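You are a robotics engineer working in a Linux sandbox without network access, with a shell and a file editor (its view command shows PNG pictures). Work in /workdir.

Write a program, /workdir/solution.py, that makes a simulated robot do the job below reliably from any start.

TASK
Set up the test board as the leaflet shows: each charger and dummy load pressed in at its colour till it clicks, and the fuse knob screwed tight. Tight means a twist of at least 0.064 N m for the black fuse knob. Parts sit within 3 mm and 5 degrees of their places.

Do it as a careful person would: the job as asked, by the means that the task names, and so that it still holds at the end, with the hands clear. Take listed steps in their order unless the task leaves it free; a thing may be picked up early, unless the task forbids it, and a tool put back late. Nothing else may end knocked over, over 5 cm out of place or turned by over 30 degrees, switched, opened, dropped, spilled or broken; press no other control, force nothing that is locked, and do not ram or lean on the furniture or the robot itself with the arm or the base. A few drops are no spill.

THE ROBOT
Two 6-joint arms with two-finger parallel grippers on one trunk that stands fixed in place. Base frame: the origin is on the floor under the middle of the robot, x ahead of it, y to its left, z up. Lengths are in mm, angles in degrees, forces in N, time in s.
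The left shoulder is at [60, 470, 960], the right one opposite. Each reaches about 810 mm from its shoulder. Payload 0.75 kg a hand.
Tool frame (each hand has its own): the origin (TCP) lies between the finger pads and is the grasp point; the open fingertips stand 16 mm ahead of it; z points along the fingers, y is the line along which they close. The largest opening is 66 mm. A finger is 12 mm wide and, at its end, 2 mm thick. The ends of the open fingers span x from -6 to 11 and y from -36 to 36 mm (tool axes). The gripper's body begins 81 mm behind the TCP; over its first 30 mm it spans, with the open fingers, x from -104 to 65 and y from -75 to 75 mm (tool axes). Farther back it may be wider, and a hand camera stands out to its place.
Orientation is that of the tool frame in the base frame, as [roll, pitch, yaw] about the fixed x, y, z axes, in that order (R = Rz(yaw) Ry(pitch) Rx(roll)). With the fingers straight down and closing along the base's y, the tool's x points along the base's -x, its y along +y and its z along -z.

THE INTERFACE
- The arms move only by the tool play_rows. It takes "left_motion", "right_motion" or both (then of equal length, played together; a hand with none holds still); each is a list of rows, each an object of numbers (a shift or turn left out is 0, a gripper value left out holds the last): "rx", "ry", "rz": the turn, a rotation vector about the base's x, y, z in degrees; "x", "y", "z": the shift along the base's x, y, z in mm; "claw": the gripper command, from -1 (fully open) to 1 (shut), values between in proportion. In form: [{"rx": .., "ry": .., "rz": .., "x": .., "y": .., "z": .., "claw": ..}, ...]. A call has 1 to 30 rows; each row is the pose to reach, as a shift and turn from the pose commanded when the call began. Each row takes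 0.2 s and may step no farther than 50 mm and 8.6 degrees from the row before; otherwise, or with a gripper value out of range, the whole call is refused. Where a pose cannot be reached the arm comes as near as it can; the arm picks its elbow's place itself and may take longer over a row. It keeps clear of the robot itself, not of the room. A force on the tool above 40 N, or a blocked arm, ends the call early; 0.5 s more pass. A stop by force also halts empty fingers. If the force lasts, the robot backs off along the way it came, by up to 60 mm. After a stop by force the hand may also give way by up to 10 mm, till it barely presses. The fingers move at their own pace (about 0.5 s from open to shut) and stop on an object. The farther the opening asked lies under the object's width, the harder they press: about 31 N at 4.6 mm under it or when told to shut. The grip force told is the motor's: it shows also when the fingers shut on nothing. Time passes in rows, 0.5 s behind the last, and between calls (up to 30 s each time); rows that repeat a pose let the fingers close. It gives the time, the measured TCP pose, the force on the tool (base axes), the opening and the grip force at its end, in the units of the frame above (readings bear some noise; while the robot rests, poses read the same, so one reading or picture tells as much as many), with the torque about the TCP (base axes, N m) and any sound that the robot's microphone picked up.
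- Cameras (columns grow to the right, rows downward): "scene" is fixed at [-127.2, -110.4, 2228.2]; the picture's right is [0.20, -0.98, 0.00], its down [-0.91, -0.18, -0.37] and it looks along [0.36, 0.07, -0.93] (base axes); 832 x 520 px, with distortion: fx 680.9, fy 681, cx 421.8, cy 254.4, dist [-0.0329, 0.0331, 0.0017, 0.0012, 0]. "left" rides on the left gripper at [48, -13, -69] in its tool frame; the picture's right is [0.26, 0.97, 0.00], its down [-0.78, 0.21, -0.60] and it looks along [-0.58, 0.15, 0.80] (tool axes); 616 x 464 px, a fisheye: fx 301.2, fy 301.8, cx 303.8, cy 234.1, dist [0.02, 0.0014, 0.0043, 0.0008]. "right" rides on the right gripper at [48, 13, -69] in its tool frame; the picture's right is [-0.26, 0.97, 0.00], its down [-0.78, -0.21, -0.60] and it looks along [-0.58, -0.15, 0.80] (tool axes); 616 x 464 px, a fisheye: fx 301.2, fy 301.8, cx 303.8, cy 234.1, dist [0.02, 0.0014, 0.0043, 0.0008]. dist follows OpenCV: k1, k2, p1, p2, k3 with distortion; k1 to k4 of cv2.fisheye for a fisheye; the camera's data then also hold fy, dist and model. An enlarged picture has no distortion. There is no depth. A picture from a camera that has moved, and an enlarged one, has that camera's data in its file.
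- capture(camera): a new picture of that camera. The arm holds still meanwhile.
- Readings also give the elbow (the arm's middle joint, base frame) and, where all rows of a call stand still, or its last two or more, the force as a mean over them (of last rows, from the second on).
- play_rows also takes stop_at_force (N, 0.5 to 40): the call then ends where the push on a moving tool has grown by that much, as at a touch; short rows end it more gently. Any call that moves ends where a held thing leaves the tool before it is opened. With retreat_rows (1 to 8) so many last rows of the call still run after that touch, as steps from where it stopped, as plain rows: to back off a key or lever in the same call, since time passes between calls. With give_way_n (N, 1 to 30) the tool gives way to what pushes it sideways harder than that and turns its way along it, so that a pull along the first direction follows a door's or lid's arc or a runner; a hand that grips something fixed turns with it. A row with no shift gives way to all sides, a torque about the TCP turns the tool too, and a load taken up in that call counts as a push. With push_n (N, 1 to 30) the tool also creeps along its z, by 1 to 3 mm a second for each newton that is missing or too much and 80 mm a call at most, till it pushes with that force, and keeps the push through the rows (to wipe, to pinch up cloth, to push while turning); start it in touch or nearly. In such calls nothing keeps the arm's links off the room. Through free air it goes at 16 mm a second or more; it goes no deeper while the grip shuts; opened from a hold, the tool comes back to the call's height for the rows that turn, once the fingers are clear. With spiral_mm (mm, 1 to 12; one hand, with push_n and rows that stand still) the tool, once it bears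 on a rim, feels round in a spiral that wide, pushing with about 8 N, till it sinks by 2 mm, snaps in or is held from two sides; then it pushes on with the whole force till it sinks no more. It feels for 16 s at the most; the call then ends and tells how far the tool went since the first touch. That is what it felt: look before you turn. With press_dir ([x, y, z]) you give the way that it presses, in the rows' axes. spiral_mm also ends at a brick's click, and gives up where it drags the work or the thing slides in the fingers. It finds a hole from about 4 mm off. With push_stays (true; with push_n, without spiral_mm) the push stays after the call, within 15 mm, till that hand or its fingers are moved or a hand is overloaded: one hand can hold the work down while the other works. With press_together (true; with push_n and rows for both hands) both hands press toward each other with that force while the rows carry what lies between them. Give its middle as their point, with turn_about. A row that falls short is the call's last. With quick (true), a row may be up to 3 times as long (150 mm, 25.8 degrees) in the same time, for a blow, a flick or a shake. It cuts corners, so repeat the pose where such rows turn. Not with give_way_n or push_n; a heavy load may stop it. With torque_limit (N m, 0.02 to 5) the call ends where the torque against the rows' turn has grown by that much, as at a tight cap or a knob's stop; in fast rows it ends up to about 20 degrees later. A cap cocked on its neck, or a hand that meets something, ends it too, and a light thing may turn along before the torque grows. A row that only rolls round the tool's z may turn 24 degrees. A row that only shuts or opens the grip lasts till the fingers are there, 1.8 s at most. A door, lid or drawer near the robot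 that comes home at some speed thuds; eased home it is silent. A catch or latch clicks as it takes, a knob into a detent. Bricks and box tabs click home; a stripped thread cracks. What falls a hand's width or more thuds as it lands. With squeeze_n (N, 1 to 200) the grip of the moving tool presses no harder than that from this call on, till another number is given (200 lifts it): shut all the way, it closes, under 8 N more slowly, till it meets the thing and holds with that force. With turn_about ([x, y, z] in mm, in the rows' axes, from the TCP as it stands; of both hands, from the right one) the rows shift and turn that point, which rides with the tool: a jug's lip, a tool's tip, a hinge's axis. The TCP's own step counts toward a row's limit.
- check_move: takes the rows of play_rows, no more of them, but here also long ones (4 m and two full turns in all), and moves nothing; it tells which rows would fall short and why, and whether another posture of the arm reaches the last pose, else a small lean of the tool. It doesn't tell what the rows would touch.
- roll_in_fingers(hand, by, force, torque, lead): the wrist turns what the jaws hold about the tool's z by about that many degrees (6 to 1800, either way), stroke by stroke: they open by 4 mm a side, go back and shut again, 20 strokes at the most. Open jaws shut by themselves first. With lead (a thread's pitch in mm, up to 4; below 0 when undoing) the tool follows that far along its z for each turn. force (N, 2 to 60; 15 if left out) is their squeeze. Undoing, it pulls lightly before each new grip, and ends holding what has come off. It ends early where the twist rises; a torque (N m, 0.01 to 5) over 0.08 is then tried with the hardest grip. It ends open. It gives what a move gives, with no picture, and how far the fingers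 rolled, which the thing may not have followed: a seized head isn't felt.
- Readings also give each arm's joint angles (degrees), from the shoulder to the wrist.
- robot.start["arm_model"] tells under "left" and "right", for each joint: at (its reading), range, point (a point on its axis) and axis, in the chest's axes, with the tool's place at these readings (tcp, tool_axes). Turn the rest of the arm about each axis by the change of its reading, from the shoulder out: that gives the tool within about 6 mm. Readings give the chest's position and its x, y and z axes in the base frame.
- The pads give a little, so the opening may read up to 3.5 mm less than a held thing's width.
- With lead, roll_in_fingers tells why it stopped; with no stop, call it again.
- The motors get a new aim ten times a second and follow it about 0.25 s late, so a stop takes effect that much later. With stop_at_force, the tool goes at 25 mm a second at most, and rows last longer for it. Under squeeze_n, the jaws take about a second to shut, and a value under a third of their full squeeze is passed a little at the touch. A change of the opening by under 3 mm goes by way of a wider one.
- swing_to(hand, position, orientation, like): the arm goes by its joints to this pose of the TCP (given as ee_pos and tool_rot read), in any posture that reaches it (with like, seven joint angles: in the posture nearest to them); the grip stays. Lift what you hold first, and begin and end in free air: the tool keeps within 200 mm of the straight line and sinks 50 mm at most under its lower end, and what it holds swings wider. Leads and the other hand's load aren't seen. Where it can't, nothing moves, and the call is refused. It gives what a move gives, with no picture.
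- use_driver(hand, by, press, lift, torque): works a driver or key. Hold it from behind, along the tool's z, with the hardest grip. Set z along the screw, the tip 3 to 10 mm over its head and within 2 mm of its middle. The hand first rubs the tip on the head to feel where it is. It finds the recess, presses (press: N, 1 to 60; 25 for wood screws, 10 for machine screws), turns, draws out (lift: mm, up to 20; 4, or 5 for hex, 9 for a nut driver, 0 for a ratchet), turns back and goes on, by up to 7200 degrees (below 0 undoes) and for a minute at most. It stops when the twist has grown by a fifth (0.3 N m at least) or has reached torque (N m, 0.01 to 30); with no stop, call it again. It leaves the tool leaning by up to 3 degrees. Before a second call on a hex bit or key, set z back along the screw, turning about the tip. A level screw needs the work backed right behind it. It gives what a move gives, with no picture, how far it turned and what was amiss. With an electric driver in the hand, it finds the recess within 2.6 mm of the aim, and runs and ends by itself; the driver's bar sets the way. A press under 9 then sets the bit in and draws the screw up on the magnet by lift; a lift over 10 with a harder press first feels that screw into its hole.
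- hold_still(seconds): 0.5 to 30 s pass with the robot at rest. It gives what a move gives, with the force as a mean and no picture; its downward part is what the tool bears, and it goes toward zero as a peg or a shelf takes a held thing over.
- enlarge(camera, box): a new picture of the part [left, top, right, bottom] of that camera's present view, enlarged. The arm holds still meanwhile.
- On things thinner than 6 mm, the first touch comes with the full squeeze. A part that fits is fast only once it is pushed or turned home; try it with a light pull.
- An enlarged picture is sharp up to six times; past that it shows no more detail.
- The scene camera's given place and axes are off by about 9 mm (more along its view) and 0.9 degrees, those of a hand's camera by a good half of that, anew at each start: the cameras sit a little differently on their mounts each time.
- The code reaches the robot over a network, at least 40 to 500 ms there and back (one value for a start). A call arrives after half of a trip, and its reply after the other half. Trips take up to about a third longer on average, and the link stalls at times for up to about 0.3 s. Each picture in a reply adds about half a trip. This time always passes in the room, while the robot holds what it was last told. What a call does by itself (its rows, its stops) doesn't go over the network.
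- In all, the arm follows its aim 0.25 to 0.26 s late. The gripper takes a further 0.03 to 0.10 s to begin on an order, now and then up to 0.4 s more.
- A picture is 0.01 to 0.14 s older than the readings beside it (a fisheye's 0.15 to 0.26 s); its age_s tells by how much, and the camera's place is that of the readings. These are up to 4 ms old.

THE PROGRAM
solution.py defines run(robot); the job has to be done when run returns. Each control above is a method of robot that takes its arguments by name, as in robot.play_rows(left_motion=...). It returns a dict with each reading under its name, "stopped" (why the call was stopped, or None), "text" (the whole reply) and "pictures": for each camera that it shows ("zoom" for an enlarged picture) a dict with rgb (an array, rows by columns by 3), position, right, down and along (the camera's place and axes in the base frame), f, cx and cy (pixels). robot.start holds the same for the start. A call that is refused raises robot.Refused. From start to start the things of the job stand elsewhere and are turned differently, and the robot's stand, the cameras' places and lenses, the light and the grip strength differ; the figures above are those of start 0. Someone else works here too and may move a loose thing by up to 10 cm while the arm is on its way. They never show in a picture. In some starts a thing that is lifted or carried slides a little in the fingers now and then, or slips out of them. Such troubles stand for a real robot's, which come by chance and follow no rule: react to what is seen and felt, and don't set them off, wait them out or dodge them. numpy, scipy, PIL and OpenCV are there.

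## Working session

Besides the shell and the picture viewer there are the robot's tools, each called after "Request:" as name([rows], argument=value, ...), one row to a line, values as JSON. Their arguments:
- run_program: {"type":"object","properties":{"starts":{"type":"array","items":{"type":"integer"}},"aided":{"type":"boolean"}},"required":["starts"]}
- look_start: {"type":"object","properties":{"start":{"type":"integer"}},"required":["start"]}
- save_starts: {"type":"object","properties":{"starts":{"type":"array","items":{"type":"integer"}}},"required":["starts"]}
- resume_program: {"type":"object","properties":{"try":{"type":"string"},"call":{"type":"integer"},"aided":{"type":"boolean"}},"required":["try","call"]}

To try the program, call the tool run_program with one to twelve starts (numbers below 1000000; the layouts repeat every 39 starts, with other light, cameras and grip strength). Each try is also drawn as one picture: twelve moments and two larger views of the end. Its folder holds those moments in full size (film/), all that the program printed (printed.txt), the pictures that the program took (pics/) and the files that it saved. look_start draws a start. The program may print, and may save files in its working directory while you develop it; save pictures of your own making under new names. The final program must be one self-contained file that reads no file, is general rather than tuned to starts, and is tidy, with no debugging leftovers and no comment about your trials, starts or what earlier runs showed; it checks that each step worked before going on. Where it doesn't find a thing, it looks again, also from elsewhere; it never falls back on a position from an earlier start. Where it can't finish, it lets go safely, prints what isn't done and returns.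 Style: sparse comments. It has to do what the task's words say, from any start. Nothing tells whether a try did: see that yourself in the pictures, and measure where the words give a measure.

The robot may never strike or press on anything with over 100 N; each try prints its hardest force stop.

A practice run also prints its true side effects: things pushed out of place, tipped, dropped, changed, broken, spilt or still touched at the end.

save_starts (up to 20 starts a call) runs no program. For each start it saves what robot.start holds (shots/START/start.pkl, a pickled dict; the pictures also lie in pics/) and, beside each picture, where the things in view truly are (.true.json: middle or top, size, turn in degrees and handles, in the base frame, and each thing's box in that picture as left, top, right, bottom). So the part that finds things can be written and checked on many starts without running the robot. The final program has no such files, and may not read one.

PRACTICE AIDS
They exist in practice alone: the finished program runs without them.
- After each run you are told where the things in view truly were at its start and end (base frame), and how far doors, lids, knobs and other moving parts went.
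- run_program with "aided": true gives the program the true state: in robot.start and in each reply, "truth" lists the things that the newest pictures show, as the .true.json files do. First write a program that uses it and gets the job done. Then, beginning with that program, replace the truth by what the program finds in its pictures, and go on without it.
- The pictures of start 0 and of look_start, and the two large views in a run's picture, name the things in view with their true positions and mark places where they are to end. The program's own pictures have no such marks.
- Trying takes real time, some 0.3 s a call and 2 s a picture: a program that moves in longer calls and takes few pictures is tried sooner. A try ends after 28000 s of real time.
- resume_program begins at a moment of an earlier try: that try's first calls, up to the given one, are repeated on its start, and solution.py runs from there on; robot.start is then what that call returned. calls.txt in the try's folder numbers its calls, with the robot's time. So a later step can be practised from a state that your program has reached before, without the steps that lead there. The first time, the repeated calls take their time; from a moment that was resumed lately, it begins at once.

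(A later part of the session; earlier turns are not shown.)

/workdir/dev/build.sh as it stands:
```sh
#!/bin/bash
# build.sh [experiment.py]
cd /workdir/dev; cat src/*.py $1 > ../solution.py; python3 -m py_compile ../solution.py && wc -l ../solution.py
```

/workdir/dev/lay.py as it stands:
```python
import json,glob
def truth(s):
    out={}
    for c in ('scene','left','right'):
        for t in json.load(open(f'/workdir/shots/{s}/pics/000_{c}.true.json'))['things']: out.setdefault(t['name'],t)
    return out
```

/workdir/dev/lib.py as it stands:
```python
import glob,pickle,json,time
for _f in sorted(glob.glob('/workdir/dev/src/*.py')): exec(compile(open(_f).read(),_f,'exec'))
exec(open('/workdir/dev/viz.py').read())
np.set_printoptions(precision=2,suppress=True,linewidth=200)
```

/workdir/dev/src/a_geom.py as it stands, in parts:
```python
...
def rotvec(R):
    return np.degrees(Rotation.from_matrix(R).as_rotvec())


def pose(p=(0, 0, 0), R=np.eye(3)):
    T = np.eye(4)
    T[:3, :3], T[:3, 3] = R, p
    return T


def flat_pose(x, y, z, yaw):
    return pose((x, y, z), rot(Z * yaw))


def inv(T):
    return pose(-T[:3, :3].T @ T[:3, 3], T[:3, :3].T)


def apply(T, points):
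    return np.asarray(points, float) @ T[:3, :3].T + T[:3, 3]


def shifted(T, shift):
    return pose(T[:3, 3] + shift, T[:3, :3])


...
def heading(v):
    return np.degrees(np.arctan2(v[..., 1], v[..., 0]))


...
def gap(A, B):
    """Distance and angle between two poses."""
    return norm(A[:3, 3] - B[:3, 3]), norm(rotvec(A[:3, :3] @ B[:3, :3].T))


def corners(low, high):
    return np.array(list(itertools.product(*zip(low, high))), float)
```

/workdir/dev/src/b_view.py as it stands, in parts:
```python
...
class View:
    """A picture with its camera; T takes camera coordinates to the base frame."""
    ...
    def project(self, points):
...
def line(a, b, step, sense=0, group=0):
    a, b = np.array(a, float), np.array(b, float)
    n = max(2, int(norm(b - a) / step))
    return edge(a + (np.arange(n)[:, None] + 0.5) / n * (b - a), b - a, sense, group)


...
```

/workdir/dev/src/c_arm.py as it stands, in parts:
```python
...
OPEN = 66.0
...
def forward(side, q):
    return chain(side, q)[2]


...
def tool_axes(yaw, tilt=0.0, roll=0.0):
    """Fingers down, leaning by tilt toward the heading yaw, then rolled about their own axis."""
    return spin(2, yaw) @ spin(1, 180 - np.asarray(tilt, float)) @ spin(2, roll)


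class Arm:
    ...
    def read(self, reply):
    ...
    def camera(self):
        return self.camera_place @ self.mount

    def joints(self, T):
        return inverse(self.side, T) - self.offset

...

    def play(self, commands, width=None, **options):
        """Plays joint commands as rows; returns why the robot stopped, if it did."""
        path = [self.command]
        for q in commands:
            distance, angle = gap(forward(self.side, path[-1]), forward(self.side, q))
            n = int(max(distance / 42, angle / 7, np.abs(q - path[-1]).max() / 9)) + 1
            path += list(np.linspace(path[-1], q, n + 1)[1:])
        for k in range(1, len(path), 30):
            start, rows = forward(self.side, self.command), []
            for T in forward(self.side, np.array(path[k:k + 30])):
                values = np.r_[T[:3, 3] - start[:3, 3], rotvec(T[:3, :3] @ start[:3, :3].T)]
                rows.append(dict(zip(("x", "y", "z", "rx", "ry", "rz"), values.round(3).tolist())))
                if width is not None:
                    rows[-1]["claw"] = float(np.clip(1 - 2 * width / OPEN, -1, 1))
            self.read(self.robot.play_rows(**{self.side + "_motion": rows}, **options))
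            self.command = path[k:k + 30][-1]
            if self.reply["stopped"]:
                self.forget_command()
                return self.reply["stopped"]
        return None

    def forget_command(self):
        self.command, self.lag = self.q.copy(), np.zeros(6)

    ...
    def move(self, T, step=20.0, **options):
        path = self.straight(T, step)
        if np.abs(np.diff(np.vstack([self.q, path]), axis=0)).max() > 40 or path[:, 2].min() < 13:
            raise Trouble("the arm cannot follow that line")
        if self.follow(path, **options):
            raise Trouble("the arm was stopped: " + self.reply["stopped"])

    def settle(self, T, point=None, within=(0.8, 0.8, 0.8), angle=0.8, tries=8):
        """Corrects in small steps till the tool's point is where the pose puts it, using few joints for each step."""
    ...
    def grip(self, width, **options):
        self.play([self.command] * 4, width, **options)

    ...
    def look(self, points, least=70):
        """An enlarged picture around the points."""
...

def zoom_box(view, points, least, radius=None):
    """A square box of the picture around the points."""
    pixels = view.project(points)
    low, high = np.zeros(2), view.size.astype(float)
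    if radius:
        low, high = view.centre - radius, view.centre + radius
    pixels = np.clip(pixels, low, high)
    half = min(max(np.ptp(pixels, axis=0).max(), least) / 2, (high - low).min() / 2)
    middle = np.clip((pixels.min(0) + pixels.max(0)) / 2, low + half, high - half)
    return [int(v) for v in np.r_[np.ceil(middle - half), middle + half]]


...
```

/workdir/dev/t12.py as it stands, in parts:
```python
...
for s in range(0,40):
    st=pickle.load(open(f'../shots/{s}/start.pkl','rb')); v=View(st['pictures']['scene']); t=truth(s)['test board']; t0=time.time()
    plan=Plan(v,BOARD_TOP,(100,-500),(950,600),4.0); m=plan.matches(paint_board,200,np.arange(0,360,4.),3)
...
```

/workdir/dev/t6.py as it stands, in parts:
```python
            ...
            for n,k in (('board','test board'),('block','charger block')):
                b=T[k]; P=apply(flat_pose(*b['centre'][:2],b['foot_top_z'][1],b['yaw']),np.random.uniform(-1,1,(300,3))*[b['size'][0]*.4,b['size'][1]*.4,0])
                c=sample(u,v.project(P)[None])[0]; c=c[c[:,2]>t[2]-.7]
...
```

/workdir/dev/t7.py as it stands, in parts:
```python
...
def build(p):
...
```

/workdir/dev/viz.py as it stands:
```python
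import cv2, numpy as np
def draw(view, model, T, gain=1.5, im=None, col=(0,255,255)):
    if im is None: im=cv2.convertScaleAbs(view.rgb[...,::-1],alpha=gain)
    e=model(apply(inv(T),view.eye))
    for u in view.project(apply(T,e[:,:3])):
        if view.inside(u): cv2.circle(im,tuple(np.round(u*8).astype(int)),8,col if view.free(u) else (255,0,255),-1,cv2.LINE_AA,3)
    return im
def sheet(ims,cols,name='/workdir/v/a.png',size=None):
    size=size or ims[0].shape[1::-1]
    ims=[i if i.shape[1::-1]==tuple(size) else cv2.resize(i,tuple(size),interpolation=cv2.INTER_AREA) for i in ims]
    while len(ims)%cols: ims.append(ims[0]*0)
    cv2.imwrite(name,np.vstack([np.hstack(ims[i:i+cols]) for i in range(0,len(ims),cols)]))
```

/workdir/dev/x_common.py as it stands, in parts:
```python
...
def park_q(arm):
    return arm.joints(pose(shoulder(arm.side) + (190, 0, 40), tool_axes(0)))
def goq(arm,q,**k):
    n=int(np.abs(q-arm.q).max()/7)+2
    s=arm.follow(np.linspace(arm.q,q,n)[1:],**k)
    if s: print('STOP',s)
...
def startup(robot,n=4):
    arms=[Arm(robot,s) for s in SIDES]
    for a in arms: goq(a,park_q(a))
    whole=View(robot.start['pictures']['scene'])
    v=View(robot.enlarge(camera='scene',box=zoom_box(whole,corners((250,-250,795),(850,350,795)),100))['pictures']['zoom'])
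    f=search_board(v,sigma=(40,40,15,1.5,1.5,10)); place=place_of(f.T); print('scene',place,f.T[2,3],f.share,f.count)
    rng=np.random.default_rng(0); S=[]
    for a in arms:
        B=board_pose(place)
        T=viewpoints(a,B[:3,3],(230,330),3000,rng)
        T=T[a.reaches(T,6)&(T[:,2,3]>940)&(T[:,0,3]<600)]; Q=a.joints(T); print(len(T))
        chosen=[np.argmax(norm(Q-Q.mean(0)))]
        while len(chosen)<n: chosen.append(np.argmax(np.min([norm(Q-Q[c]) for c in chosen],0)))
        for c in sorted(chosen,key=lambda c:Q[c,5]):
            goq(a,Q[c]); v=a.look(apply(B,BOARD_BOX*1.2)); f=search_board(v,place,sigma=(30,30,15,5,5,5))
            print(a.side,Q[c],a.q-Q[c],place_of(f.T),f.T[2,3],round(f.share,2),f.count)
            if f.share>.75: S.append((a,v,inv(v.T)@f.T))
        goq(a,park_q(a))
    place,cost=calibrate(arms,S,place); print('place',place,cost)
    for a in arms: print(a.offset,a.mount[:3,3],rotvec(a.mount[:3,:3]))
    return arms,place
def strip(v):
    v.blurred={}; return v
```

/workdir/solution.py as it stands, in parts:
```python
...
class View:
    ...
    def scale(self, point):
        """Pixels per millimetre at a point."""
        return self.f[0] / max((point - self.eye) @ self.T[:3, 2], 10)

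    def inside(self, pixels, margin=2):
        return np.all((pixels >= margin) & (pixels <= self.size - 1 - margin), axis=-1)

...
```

View /workdir/v/a.png

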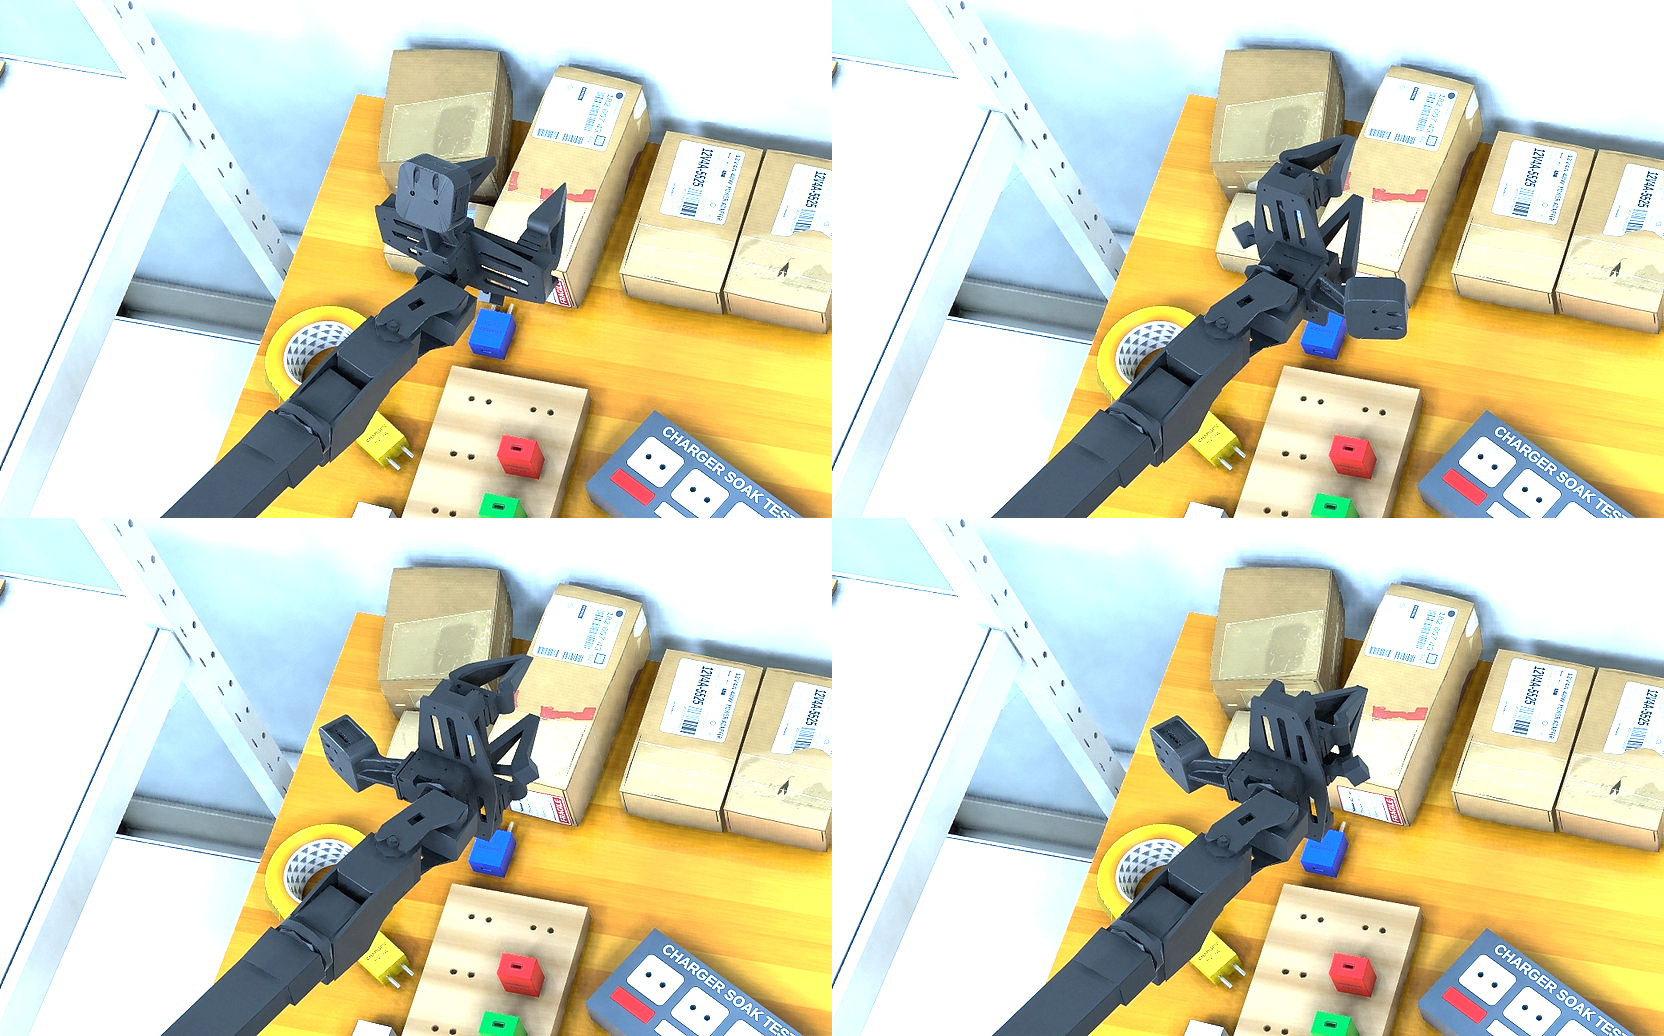

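```bash
cd /workdir/dev; python3 - <<'E'
s=open('src/c_arm.py').read()
a=s.index("    def play(self"); b=s.index("    def forget_command")
s=s[:a]+'''    def play(self, commands, width=None, **options):
        return play({self: commands}, width, **options)

    def anchor(self):
        """Makes the robot's commanded pose a known one; only for free air."""
        T = forward(self.side, self.q)
        angles = Rotation.from_matrix(T[:3, :3]).as_euler("xyz", degrees=True)
        self.forget_command()
        self.read(self.robot.swing_to(hand=self.side, position=T[:3, 3].tolist(), orientation=angles.tolist()))

'''+s[b:]
s=s.replace('''def zoom_box''','''def play(moves, width=None, **options):
    """Plays joint commands for one arm or both as rows; returns why the robot stopped, if it did."""
    arms = list(moves)
    path = [np.array([arm.command for arm in arms])]
    for step in np.stack(list(moves.values()), 1):
        gaps = np.array([gap(forward(arm.side, a), forward(arm.side, b)) for arm, a, b in zip(arms, path[-1], step)])
        n = int(max((gaps / (42, 7)).max(), np.abs(step - path[-1]).max() / 9)) + 1
        path += list(np.linspace(path[-1], step, n + 1)[1:])
    for k in range(1, len(path), 30):
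        chunk, motions = np.swapaxes(path[k:k + 30], 0, 1), {}
        for arm, commands in zip(arms, chunk):
            start, rows = forward(arm.side, arm.command), []
            for T in forward(arm.side, commands):
                values = np.r_[T[:3, 3] - start[:3, 3], rotvec(T[:3, :3] @ start[:3, :3].T)]
                rows.append(dict(zip(("x", "y", "z", "rx", "ry", "rz"), values.round(3).tolist())))
                if width is not None:
                    rows[-1]["claw"] = float(np.clip(1 - 2 * width / OPEN, -1, 1))
            motions[arm.side + "_motion"] = rows
        reply = arms[0].robot.play_rows(**motions, **options)
        for arm, commands in zip(arms, chunk):
            arm.read(reply)
            arm.command = commands[-1]
            if reply["stopped"]:
                arm.forget_command()
        if reply["stopped"]:
            return reply["stopped"]
    return None


def zoom_box''')
open('src/c_arm.py','w').write(s)
s=open('x_common.py').read()
s=s.replace("for a in arms: goq(a,park_q(a))","for a in arms:\n        a.anchor(); print('anchor',a.command-a.q); goq(a,park_q(a))")
s=s.replace("    v.blurred={}; return v","    return dict(rgb=v.rgb,f=v.f[0],cx=v.centre[0],cy=v.centre[1],position=v.eye,right=v.T[:3,0],down=v.T[:3,1],along=v.T[:3,2])")
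s+='''
def true_pose(robot,name,dz):
    t=[o for o in robot.start['truth'] if o['name']==name][0]
    return flat_pose(t['centre'][0],t['centre'][1],dz,t['yaw'])
'''
open('x_common.py','w').write(s)
E
cat > e6.py <<'E'
def run(robot):
    arms,place=startup(robot,3); L,R=arms; log=[]
    def cam_at(a,eye,yaw,tilt):
        Rm=tool_axes(yaw,tilt); return pose(np.array(eye)-Rm@a.camera[:3,3],Rm)
    def shot(name,a,b,pts):
        v=a.look(apply(b.tool,pts)); log.append((name,strip(v),b.tool,b.width)); pickle.dump(log,open('log.pkl','wb'))
    # gripper profiles
    goq(R,R.joints(cam_at(R,(350,-230,1040),75,68)))
    for roll,w in ((0,66),(90,66),(-90,0)):
        T=pose((350,100,950),tool_axes(0,0,roll)); goq(L,L.joints(T),width=w); L.settle(T,within=(2,2,2),angle=1.5)
        shot('grip%d'%roll,R,L,corners((-120,-90,-230),(120,90,20)))
        shot('finger%d'%roll,R,L,corners((-50,-50,-90),(50,50,20)))
    goq(L,park_q(L),width=66); goq(R,park_q(R))
    for name,z in (('green dummy load',804),('black fuse knob',790)):
        P=true_pose(robot,name,z); T=pose(P[:3,3],tool_axes(heading(P[:3,0])+180))
        goq(R,R.joints(shifted(T,Z*130)),width=45); R.move(shifted(T,Z*45)); print(R.settle(shifted(T,Z*45)))
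        shot(name+' above',R,R,corners((-25,-25,30),(25,25,80)))
        R.move(T,8); print(R.settle(T)); R.grip(0); print(name,R.width,R.reply['text'])
        R.move(shifted(T,Z*60),10); shot(name+' held',R,R,corners((-25,-25,-15),(25,25,45)))
        goq(L,L.joints(cam_at(L,(350,110,960),-75,62)))
        for roll in (0,90):
            H=pose((350,-80,975),tool_axes(0,0,roll)); goq(R,R.joints(H)); shot(name+' side',L,R,corners((-25,-25,-15),(25,25,45)))
        goq(L,park_q(L)); goq(R,R.joints(shifted(T,Z*130))); R.move(shifted(T,Z*25)); R.settle(shifted(T,Z*25),within=(.5,.5,1)); R.move(T,4); R.grip(45); R.move(shifted(T,Z*130))
    pickle.dump(log,open('log.pkl','wb'))
E
./build.sh "x_common.py e6.py"
```

```text
672 ../solution.py
```

Request:
run_program(starts=[0], aided=true)

```text
start 0: the program ran to its end; ended at 251 s after 100 calls; force stops 0; side effects: none; picture: runs/010_start0/film.png
truly, at the start (base frame, mm): test board middle [406.0, 100.0, 772.0], turned -117.0 degrees; red charger middle [460.0, 366.0, 788.0], turned -90.0 degrees; red dummy load middle [387.0, -234.0, 792.0], turned -101.0 degrees; white charger middle [356.0, 508.0, 762.0], turned 87.0 degrees; white dummy load middle [529.0, -191.0, 792.0], turned -101.0 degrees; blue charger middle [622.0, 448.0, 762.0], turned 88.0 degrees; blue dummy load middle [399.0, -167.0, 792.0], turned -101.0 degrees; yellow charger middle [462.0, 521.0, 762.0], turned 148.0 degrees; yellow dummy load middle [452.0, -246.0, 792.0], turned -101.0 degrees; green charger middle [394.0, 366.0, 788.0], turned -90.0 degrees; green dummy load middle [464.0, -179.0, 792.0], turned -101.0 degrees; black fuse knob middle [517.0, -258.0, 775.0], turned -101.0 degrees; charger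 block middle [460.0, 400.0, 763.0], turned -90.0 degrees; free end of the full spare tape roll middle [274.0, 790.0, 984.0], turned to 0.0 degrees (shut -10.0, open 178.0); packing tape roll middle [535.0, 604.0, 774.0], turned -77.0 degrees; full spare tape roll middle [260.0, 850.0, 984.0], turned -90.0 degrees
truly, at the end (base frame, mm): test board middle [406.0, 100.0, 772.0], turned -117.0 degrees; red charger middle [460.0, 366.0, 788.0], turned -90.0 degrees; red dummy load middle [377.0, -233.0, 792.0], turned -102.0 degrees; white charger middle [356.0, 508.0, 762.0], turned 87.0 degrees; white dummy load middle [521.0, -192.0, 792.0], turned -101.0 degrees; blue charger middle [622.0, 448.0, 762.0], turned 88.0 degrees; blue dummy load middle [391.0, -166.0, 792.0], turned -102.0 degrees; yellow charger middle [462.0, 521.0, 762.0], turned 148.0 degrees; yellow dummy load middle [442.0, -246.0, 792.0], turned -102.0 degrees; green charger middle [394.0, 366.0, 788.0], turned -90.0 degrees; green dummy load middle [456.0, -179.0, 792.0], turned -103.0 degrees; black fuse knob middle [519.0, -252.0, 794.0], turned -103.0 degrees; load block middle [449.0, -213.0, 763.0], turned -101.0 degrees; test leaflet middle [729.0, -268.0, 883.0], turned -88.0 degrees; free end of the full spare tape roll middle [274.0, 790.0, 984.0], turned to 0.0 degrees (shut -10.0, open 178.0); charger block middle [460.0, 400.0, 763.0], turned -90.0 degrees
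truly, parts that move: free end of the full spare tape roll turns from -10 (shut) to 178 (open) degrees: 0 at the start, 0 to 0 on the way, 0 at the end; gashed adapter box lid turns from 0 (shut) to 170 (open) degrees: -0 at the start, -0 to -0 on the way, -0 at the end; flat adapter box lid turns from 0 (shut) to 170 (open) degrees: -0 at the start, -0 to -0 on the way, -0 at the end
9.79  40.54  36.62  -3.05 101.57 156.61] [ 0.13  1.08 -0.07 -0.35  0.18  0.4 ] [ 415.6   106.36 -117.68] 795.3754891419882 1.0 650
883
right [  44.65   40.1    51.27   21.14   67.09 -154.98] [ 0.08  1.13  0.07 -0.16 -0.17  0.21] [ 406.54   98.78 -119.29] 803.8761453396564 1.0 602
right [ 66.61  16.66  97.54 -21.84  36.45   1.03] [-0.14 -0.18  0.08  0.5   0.33 -0.67] [ 416.56   65.04 -122.44] 775.2977131598099 0.98 567
right [ 77.16  49.56  38.56 -31.72  74.34 156.36] [ 0.11  0.3  -0.17 -0.35  0.06  0.68] [ 397.17   81.56 -121.32] 774.9323451029608 1.0 636
place [ 406.57  104.1  -116.16] 9.03442394010601
[ 1.36 -0.11  0.03 -1.33  1.08 -0.47] [ 7.34 -0.31  5.74] [-0.46  0.16  0.07]
[ 2.39 -0.04 -0.12 -4.01 -2.73 -1.73] [4.73 4.76 5.42] [ 0.13 -0.06 -0.13]
True
True
green dummy load 13.1 time_s: 134.2
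left_ee_pos: [250.4, 469.4, 1003.7]
left_tool_rot: [179.1, 1.7, 177.9]
left_ft_force: [2.5, -1.5, 0.2]
left_mean force: [2.56, -0.93, 0.4]
left_ft_torque: [0.03, -0.01, 0.08]
left_gripper_width: 65.9
left_grip_force: 0.0
left_joint angles: [1.1, -32.8, 0.0, 130.7, -0.9, 80.4, -0.9]
left_elbow: [-50.9, 471.4, 1244.3]
right_ee_pos: [460.8, -191.7, 802.3]
right_tool_rot: [175.4, 0.3, -107.3]
right_ft_force: [-0.1, 0.4, 1.7]
right_mean force: [0.13, -0.03, 2.08]
right_ft_torque: [-0.03, -0.1, -0.04]
right_gripper_width: 13.1
right_grip_force: 31.0
right_joint angles: [33.2, 39.8, 0.0, 80.4, 4.2, 62.5, -41.5]
right_elbow: [256.3, -337.7, 1152.4]
right joints allow a turn about the tool's z of: [210.0, -130.0]
chest position: [-0.0, 0.1, 959.9]
chest axes: [[1.0, 0.0, 0.0], [0.0, 1.0, 0.0], [0.0, 0.0, 1.0]]
True
False
black fuse knob 22.3 time_s: 202.2
left_ee_pos: [250.6, 469.2, 1002.1]
left_tool_rot: [179.0, 1.7, 178.3]
left_ft_force: [1.8, 0.2, -0.1]
left_mean force: [1.07, -0.11, -0.1]
left_ft_torque: [0.0, -0.02, -0.03]
left_gripper_width: 65.9
left_grip_force: 0.2
left_joint angles: [1.2, -32.8, 0.0, 131.0, -1.0, 80.1, -0.3]
left_elbow: [-50.2, 472.2, 1240.1]
right_ee_pos: [513.3, -268.2, 793.2]
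right_tool_rot: [176.2, 1.5, -107.3]
right_ft_force: [-6.6, -2.9, 22.4]
right_mean force: [-5.67, -2.28, 22.16]
right_ft_torque: [-0.05, -0.02, 0.0]
right_gripper_width: 22.3
right_grip_force: 30.5
right_joint angles: [22.5, 41.8, 0.0, 78.7, 4.1, 61.7, -52.3]
right_elbow: [290.1, -376.2, 1145.8]
right joints allow a turn about the tool's z of: [220.0, -120.0]
chest position: [-0.4, 0.2, 959.9]
chest axes: [[1.0, 0.0, 0.0004], [0.0, 1.0, -0.0002], [-0.0004, 0.0002, 1.0]]
```

```bash
cd /workdir/dev; head -8 ../runs/010_start0/printed.txt; cat > t14.py <<'E'
exec(open('lib.py').read())
log=pickle.load(open('../runs/010_start0/log.pkl','rb'))
def grid(name,pic,T,w,step,ext,gain=2.5):
    v=View(pic); im=cv2.convertScaleAbs(v.rgb[...,::-1],alpha=gain); e=apply(inv(T),v.eye); ax=0 if abs(e[1])>abs(e[0]) else 1
    print(name,e,w,ax)
    for a in np.arange(-ext[0],ext[0]+1,step):
        p=np.zeros((2,3)); p[:,ax]=a; p[:,2]=ext[1],ext[2]; u=v.project(apply(T,p)).astype(int); cv2.line(im,tuple(u[0]),tuple(u[1]),(0,255,255) if a==0 else (0,0,200),1); cv2.putText(im,str(a),tuple(u[1]+[-8,12]),0,.35,(255,255,255))
    for z in np.arange(ext[2],ext[1]-1,-step):
        p=np.zeros((2,3)); p[:,ax]=-ext[0],ext[0]; p[:,2]=z; u=v.project(apply(T,p)).astype(int); cv2.line(im,tuple(u[0]),tuple(u[1]),(0,255,255) if z==0 else (0,0,200),1); cv2.putText(im,str(z),tuple(u[1]),0,.35,(255,255,255))
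    return im
if __name__=='__main__':
  sheet([grid(*log[i],20,(100,-220,20)) for i in (0,2,4)]+[grid(*log[i],10,(40,-80,20)) for i in (1,3,5)],3)
E
python3 t14.py
```

```text
anchor [-0.07 -0.18 -0.    0.11  0.1  -0.07]
anchor [-0.05 -0.25 -0.05  0.03 -0.11 -0.06]
scene [ 406.13  107.41 -116.48] 781.1911637863761 0.9985029940119761 667
2249
left [ -63.95   -1.57  124.57   42.34   29.13 -156.97] [ 0.08  0.62  0.19  0.44  0.12 -0.7 ] [ 403.07   84.59 -119.47] 807.8680196893872 1.0 574
left [-36.64 -21.34 143.32 -31.23  25.53  32.85] [ 0.03 -0.55 -0.41 -0.35  0.12  0.45] [ 392.41   98.1  -117.98] 801.5612895398654 0.52 350
left [-39.79  40.54  36.62  -3.05 101.57 156.61] [ 0.13  1.08 -0.07 -0.35  0.18  0.4 ] [ 415.6   106.36 -117.68] 795.3754891419882 1.0 650
883
grip0 [  -2.23 -332.73  -85.58] 66.1 0
grip90 [-332.81    1.83  -81.36] 66.1 1
grip-90 [330.95  -2.22 -77.94] 0.0 1
finger0 [  -2.22 -332.62  -85.67] 66.1 0
finger90 [-332.81    1.83  -81.36] 66.1 1
finger-90 [330.85  -2.21 -77.93] 0.0 1
```

View /workdir/v/a.png

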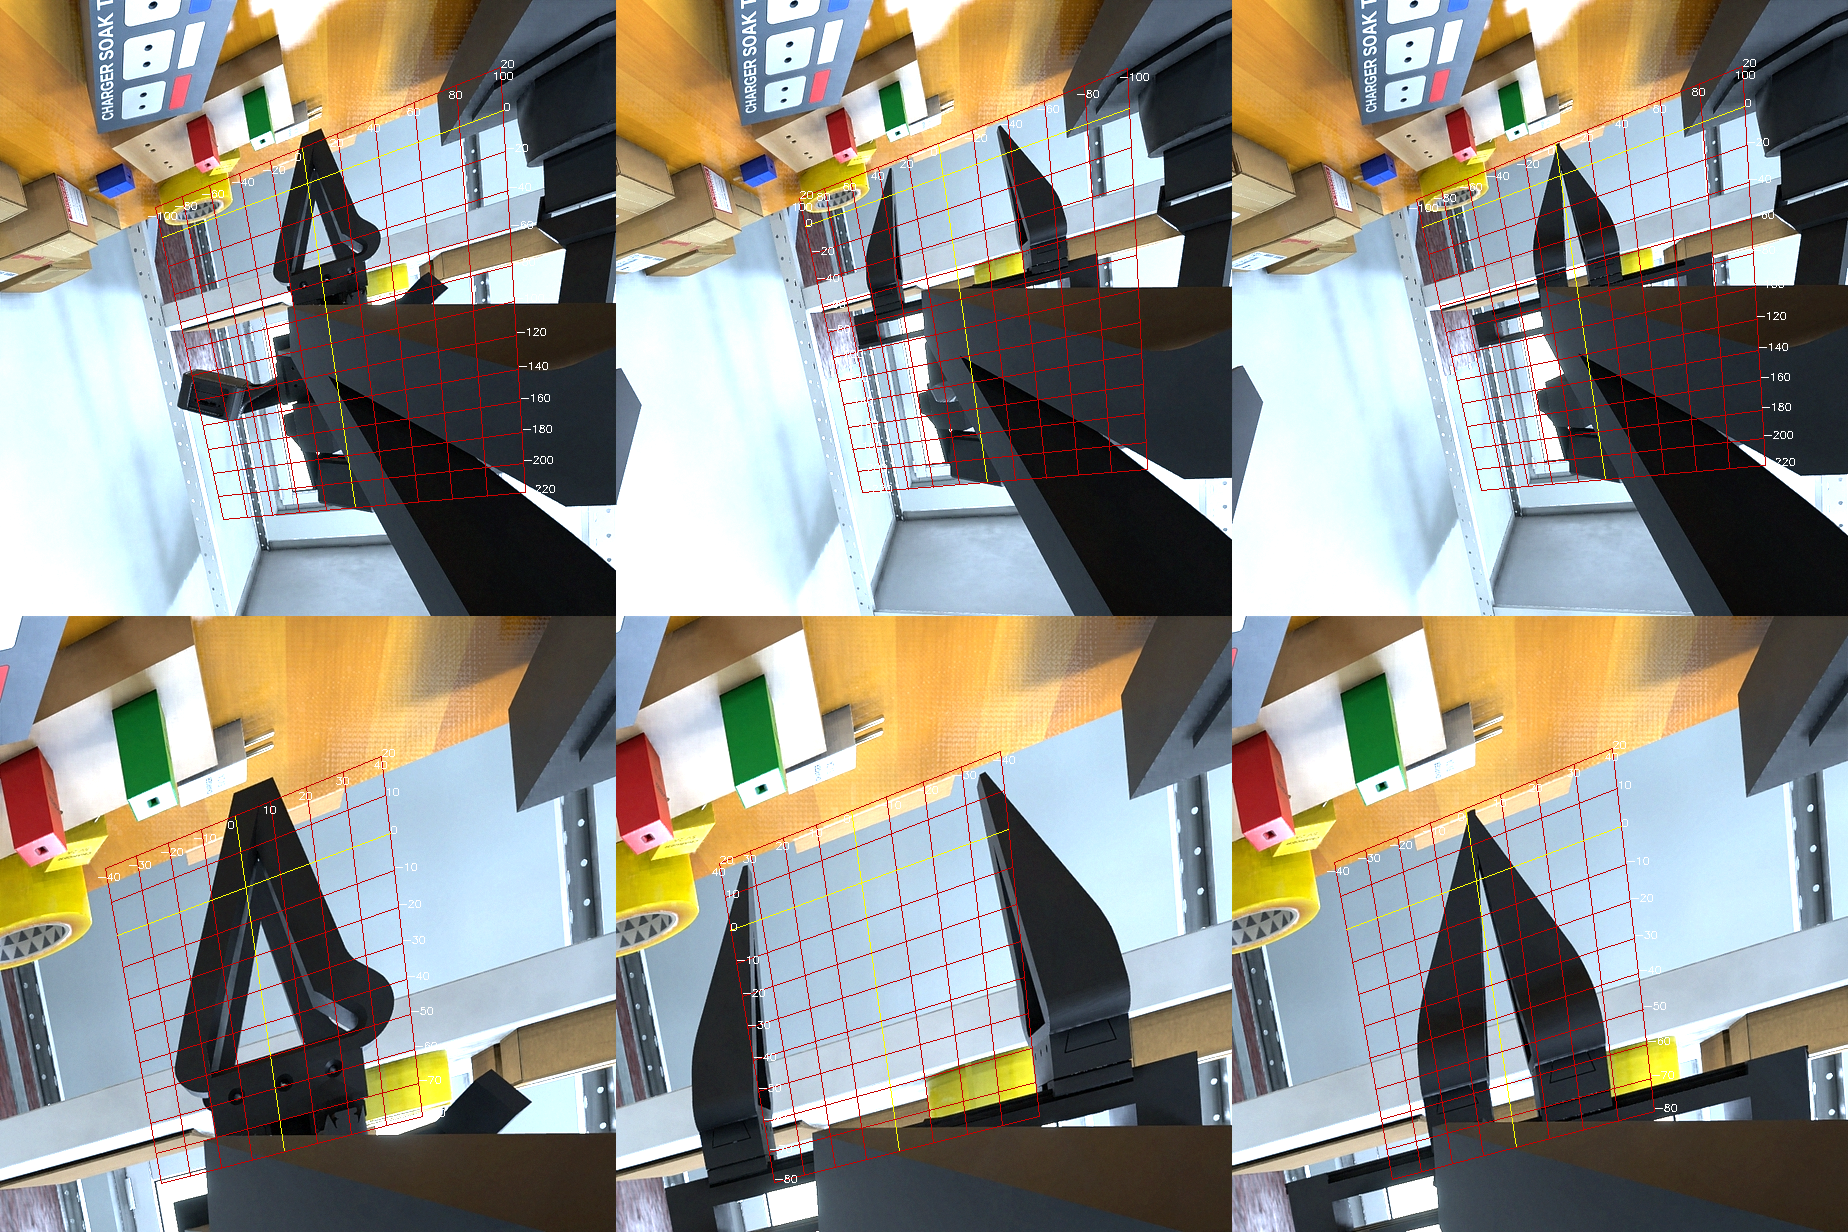

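```bash
cd /workdir/dev; cat > t15.py <<'E'
__name__='x'; exec(open('t14.py').read())
sheet([cv2.convertScaleAbs(l[1]['rgb'][...,::-1],alpha=1.6) if 'side' not in l[0] else grid(*l,5,(20,-15,45),1.8) for l in log[6:]],4,size=(480,480))
E
python3 t15.py
```

```text
green dummy load side [  0.36 189.76  24.45] 13.1 0
green dummy load side [188.59  -1.08  25.35] 13.1 1
black fuse knob side [ -0.36 190.93  24.27] 22.1 0
black fuse knob side [189.11  -1.6   25.2 ] 22.1 1
```

View /workdir/v/a.png

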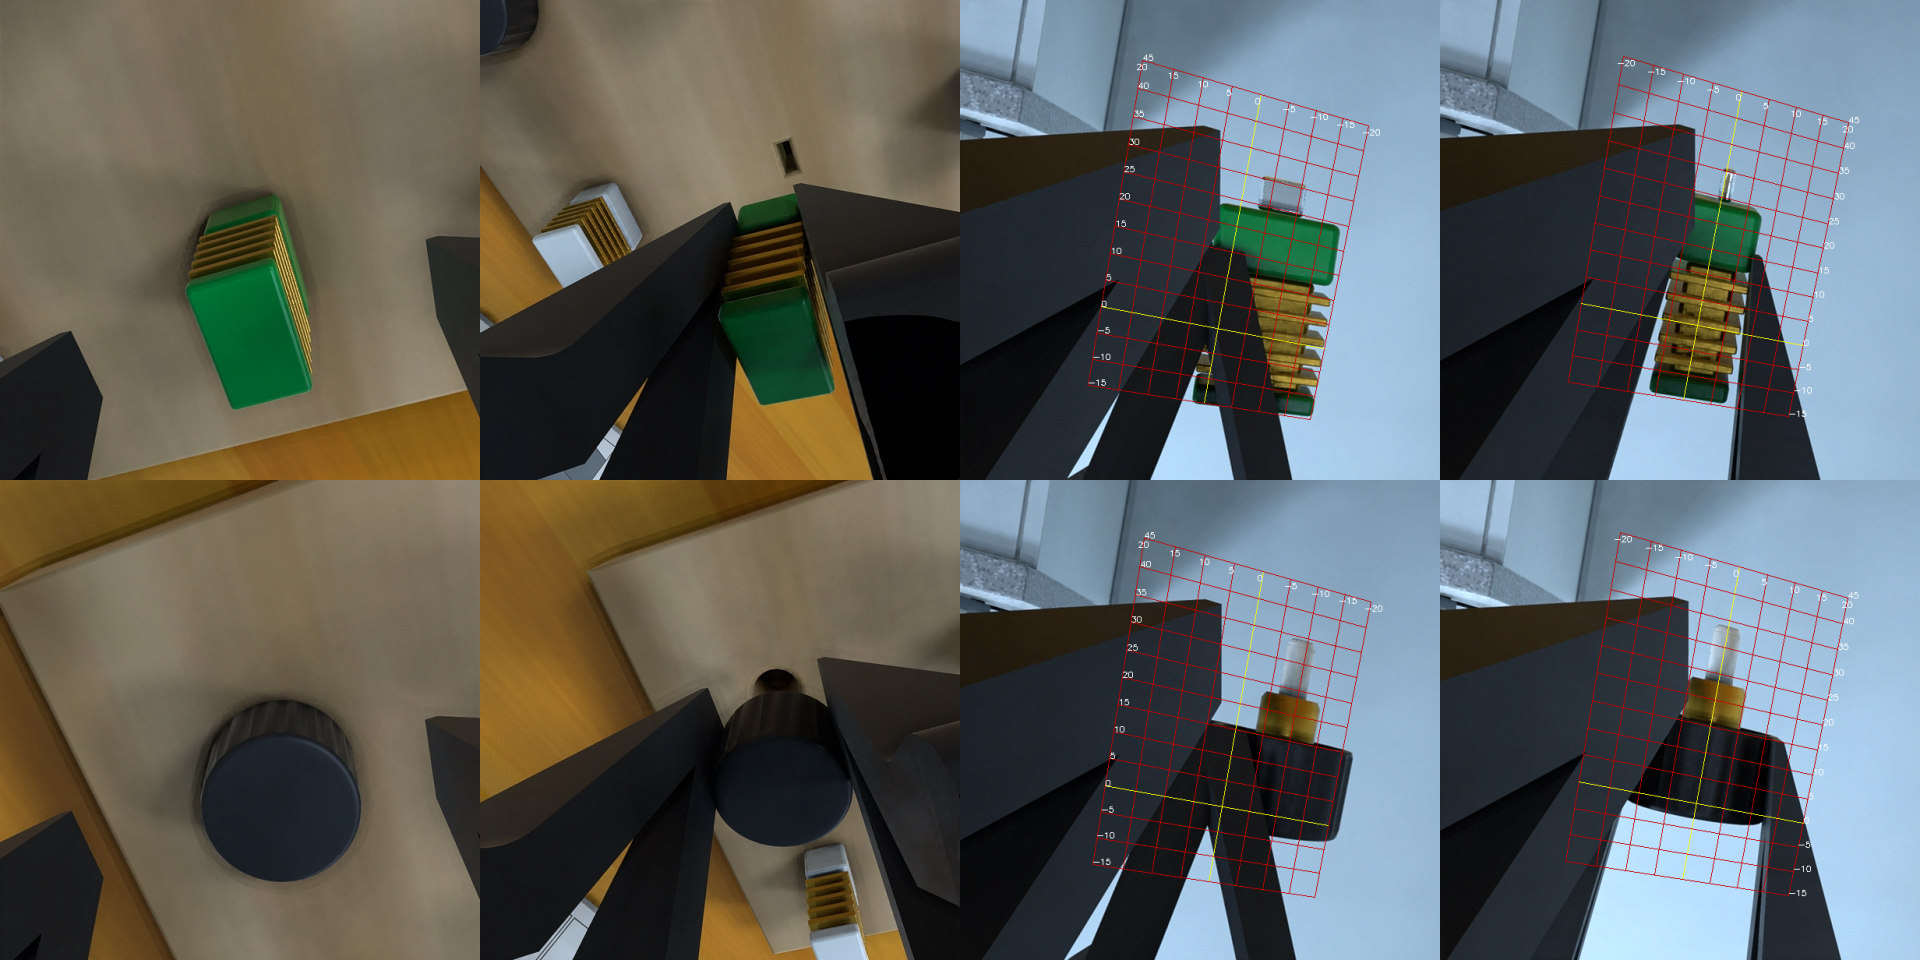

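```bash
cd /workdir/dev
cat > t16.py <<'E'
exec(open('lib.py').read()); exec(open('lay.py').read())
ims=[]
for s in range(39):
    t=truth(s)
    for n,o in t.items():
        if ('knob' in n and o['centre'][2]<774) or (n.endswith('charger') and abs(o['centre'][2]-762)>1 and abs(o['centre'][2]-788)>.5):
            print(s,n,o['centre'],o['tilt'],o['foot_top_z'],end=' | ')
            st=pickle.load(open(f'../shots/{s}/start.pkl','rb')); best=None
            for c,p in st['pictures'].items():
                v=View(p); u=v.project(np.array(o['centre']))
                if v.inside(u,20) and (best is None or v.scale(np.array(o['centre']))>best[0]): best=(v.scale(np.array(o['centre'])),v,u)
            _,v,u=best; im=cv2.getRectSubPix(v.rgb[...,::-1].copy(),(80,80),tuple(u)); im=cv2.convertScaleAbs(cv2.resize(im,(200,200),interpolation=cv2.INTER_CUBIC),alpha=1.6); cv2.putText(im,str(s),(3,15),0,.5,(255,255,255)); ims.append(im)
sheet(ims,8)
E
python3 t16.py
```

```text
1 black fuse knob [694.0, -370.0, 768.0] 0 [750.0, 787.0] | 2 blue charger [582.0, 329.0, 772.0] 56 [739.0, 805.0] | 2 black fuse knob [565.0, -347.0, 769.0] 0 [750.0, 787.0] | 3 black fuse knob [703.0, -240.0, 769.0] 0 [750.0, 787.0] | 4 black fuse knob [705.0, -369.0, 769.0] 0 [750.0, 787.0] | 5 red charger [514.0, 220.0, 768.0] 90 [750.0, 786.0] | 5 black fuse knob [653.0, -290.0, 769.0] 0 [750.0, 787.0] | 8 black fuse knob [586.0, -128.0, 769.0] 0 [750.0, 787.0] | 9 black fuse knob [632.0, -192.0, 769.0] 0 [750.0, 787.0] | 10 black fuse knob [695.0, -356.0, 769.0] 0 [750.0, 787.0] | 11 black fuse knob [621.0, -283.0, 769.0] 0 [750.0, 787.0] | 12 black fuse knob [635.0, -170.0, 769.0] 0 [750.0, 787.0] | 13 black fuse knob [650.0, -318.0, 768.0] 0 [750.0, 787.0] | 14 black fuse knob [686.0, -346.0, 769.0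] 0 [750.0, 787.0] | 15 black fuse knob [729.0, -360.0, 763.0] 90 [745.0, 781.0] | 16 black fuse knob [651.0, -224.0, 769.0] 0 [750.0, 787.0] | 17 black fuse knob [681.0, -203.0, 769.0] 0 [750.0, 787.0] | 18 black fuse knob [682.0, -250.0, 768.0] 0 [750.0, 787.0] | 19 black fuse knob [602.0, -225.0, 769.0] 0 [750.0, 787.0] | 20 black fuse knob [702.0, -252.0, 769.0] 0 [750.0, 787.0] | 21 black fuse knob [711.0, -283.0, 763.0] 90 [747.0, 779.0] | 22 black fuse knob [629.0, -253.0, 768.0] 0 [750.0, 787.0] | 25 black fuse knob [628.0, -358.0, 769.0] 0 [750.0, 787.0] | 26 black fuse knob [748.0, -274.0, 769.0] 0 [750.0, 787.0] | 27 blue charger [694.0, 294.0, 768.0] 90 [750.0, 786.0] | 30 black fuse knob [682.0, -324.0, 769.0] 0 [750.0, 787.0] | 31 black fuse knob [636.0, -281.0, 769.0] 0 [750.0, 787.0] | 32 black fuse knob [595.0, -245.0, 769.0] 0 [750.0, 787.0] | 33 black fuse knob [693.0, -341.0, 769.0] 0 [750.0, 787.0] | 35 blue charger [554.0, 205.0, 781.0] 0 [750.0, 813.0] | 35 black fuse knob [577.0, -297.0, 769.0] 0 [750.0, 787.0] | 36 black fuse knob [630.0, -242.0, 768.0] 0 [750.0, 787.0] | 37 black fuse knob [640.0, -178.0, 769.0] 0 [750.0, 787.0] | 38 black fuse knob [710.0, -252.0, 763.0] 90 [747.0, 778.0] | 
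```

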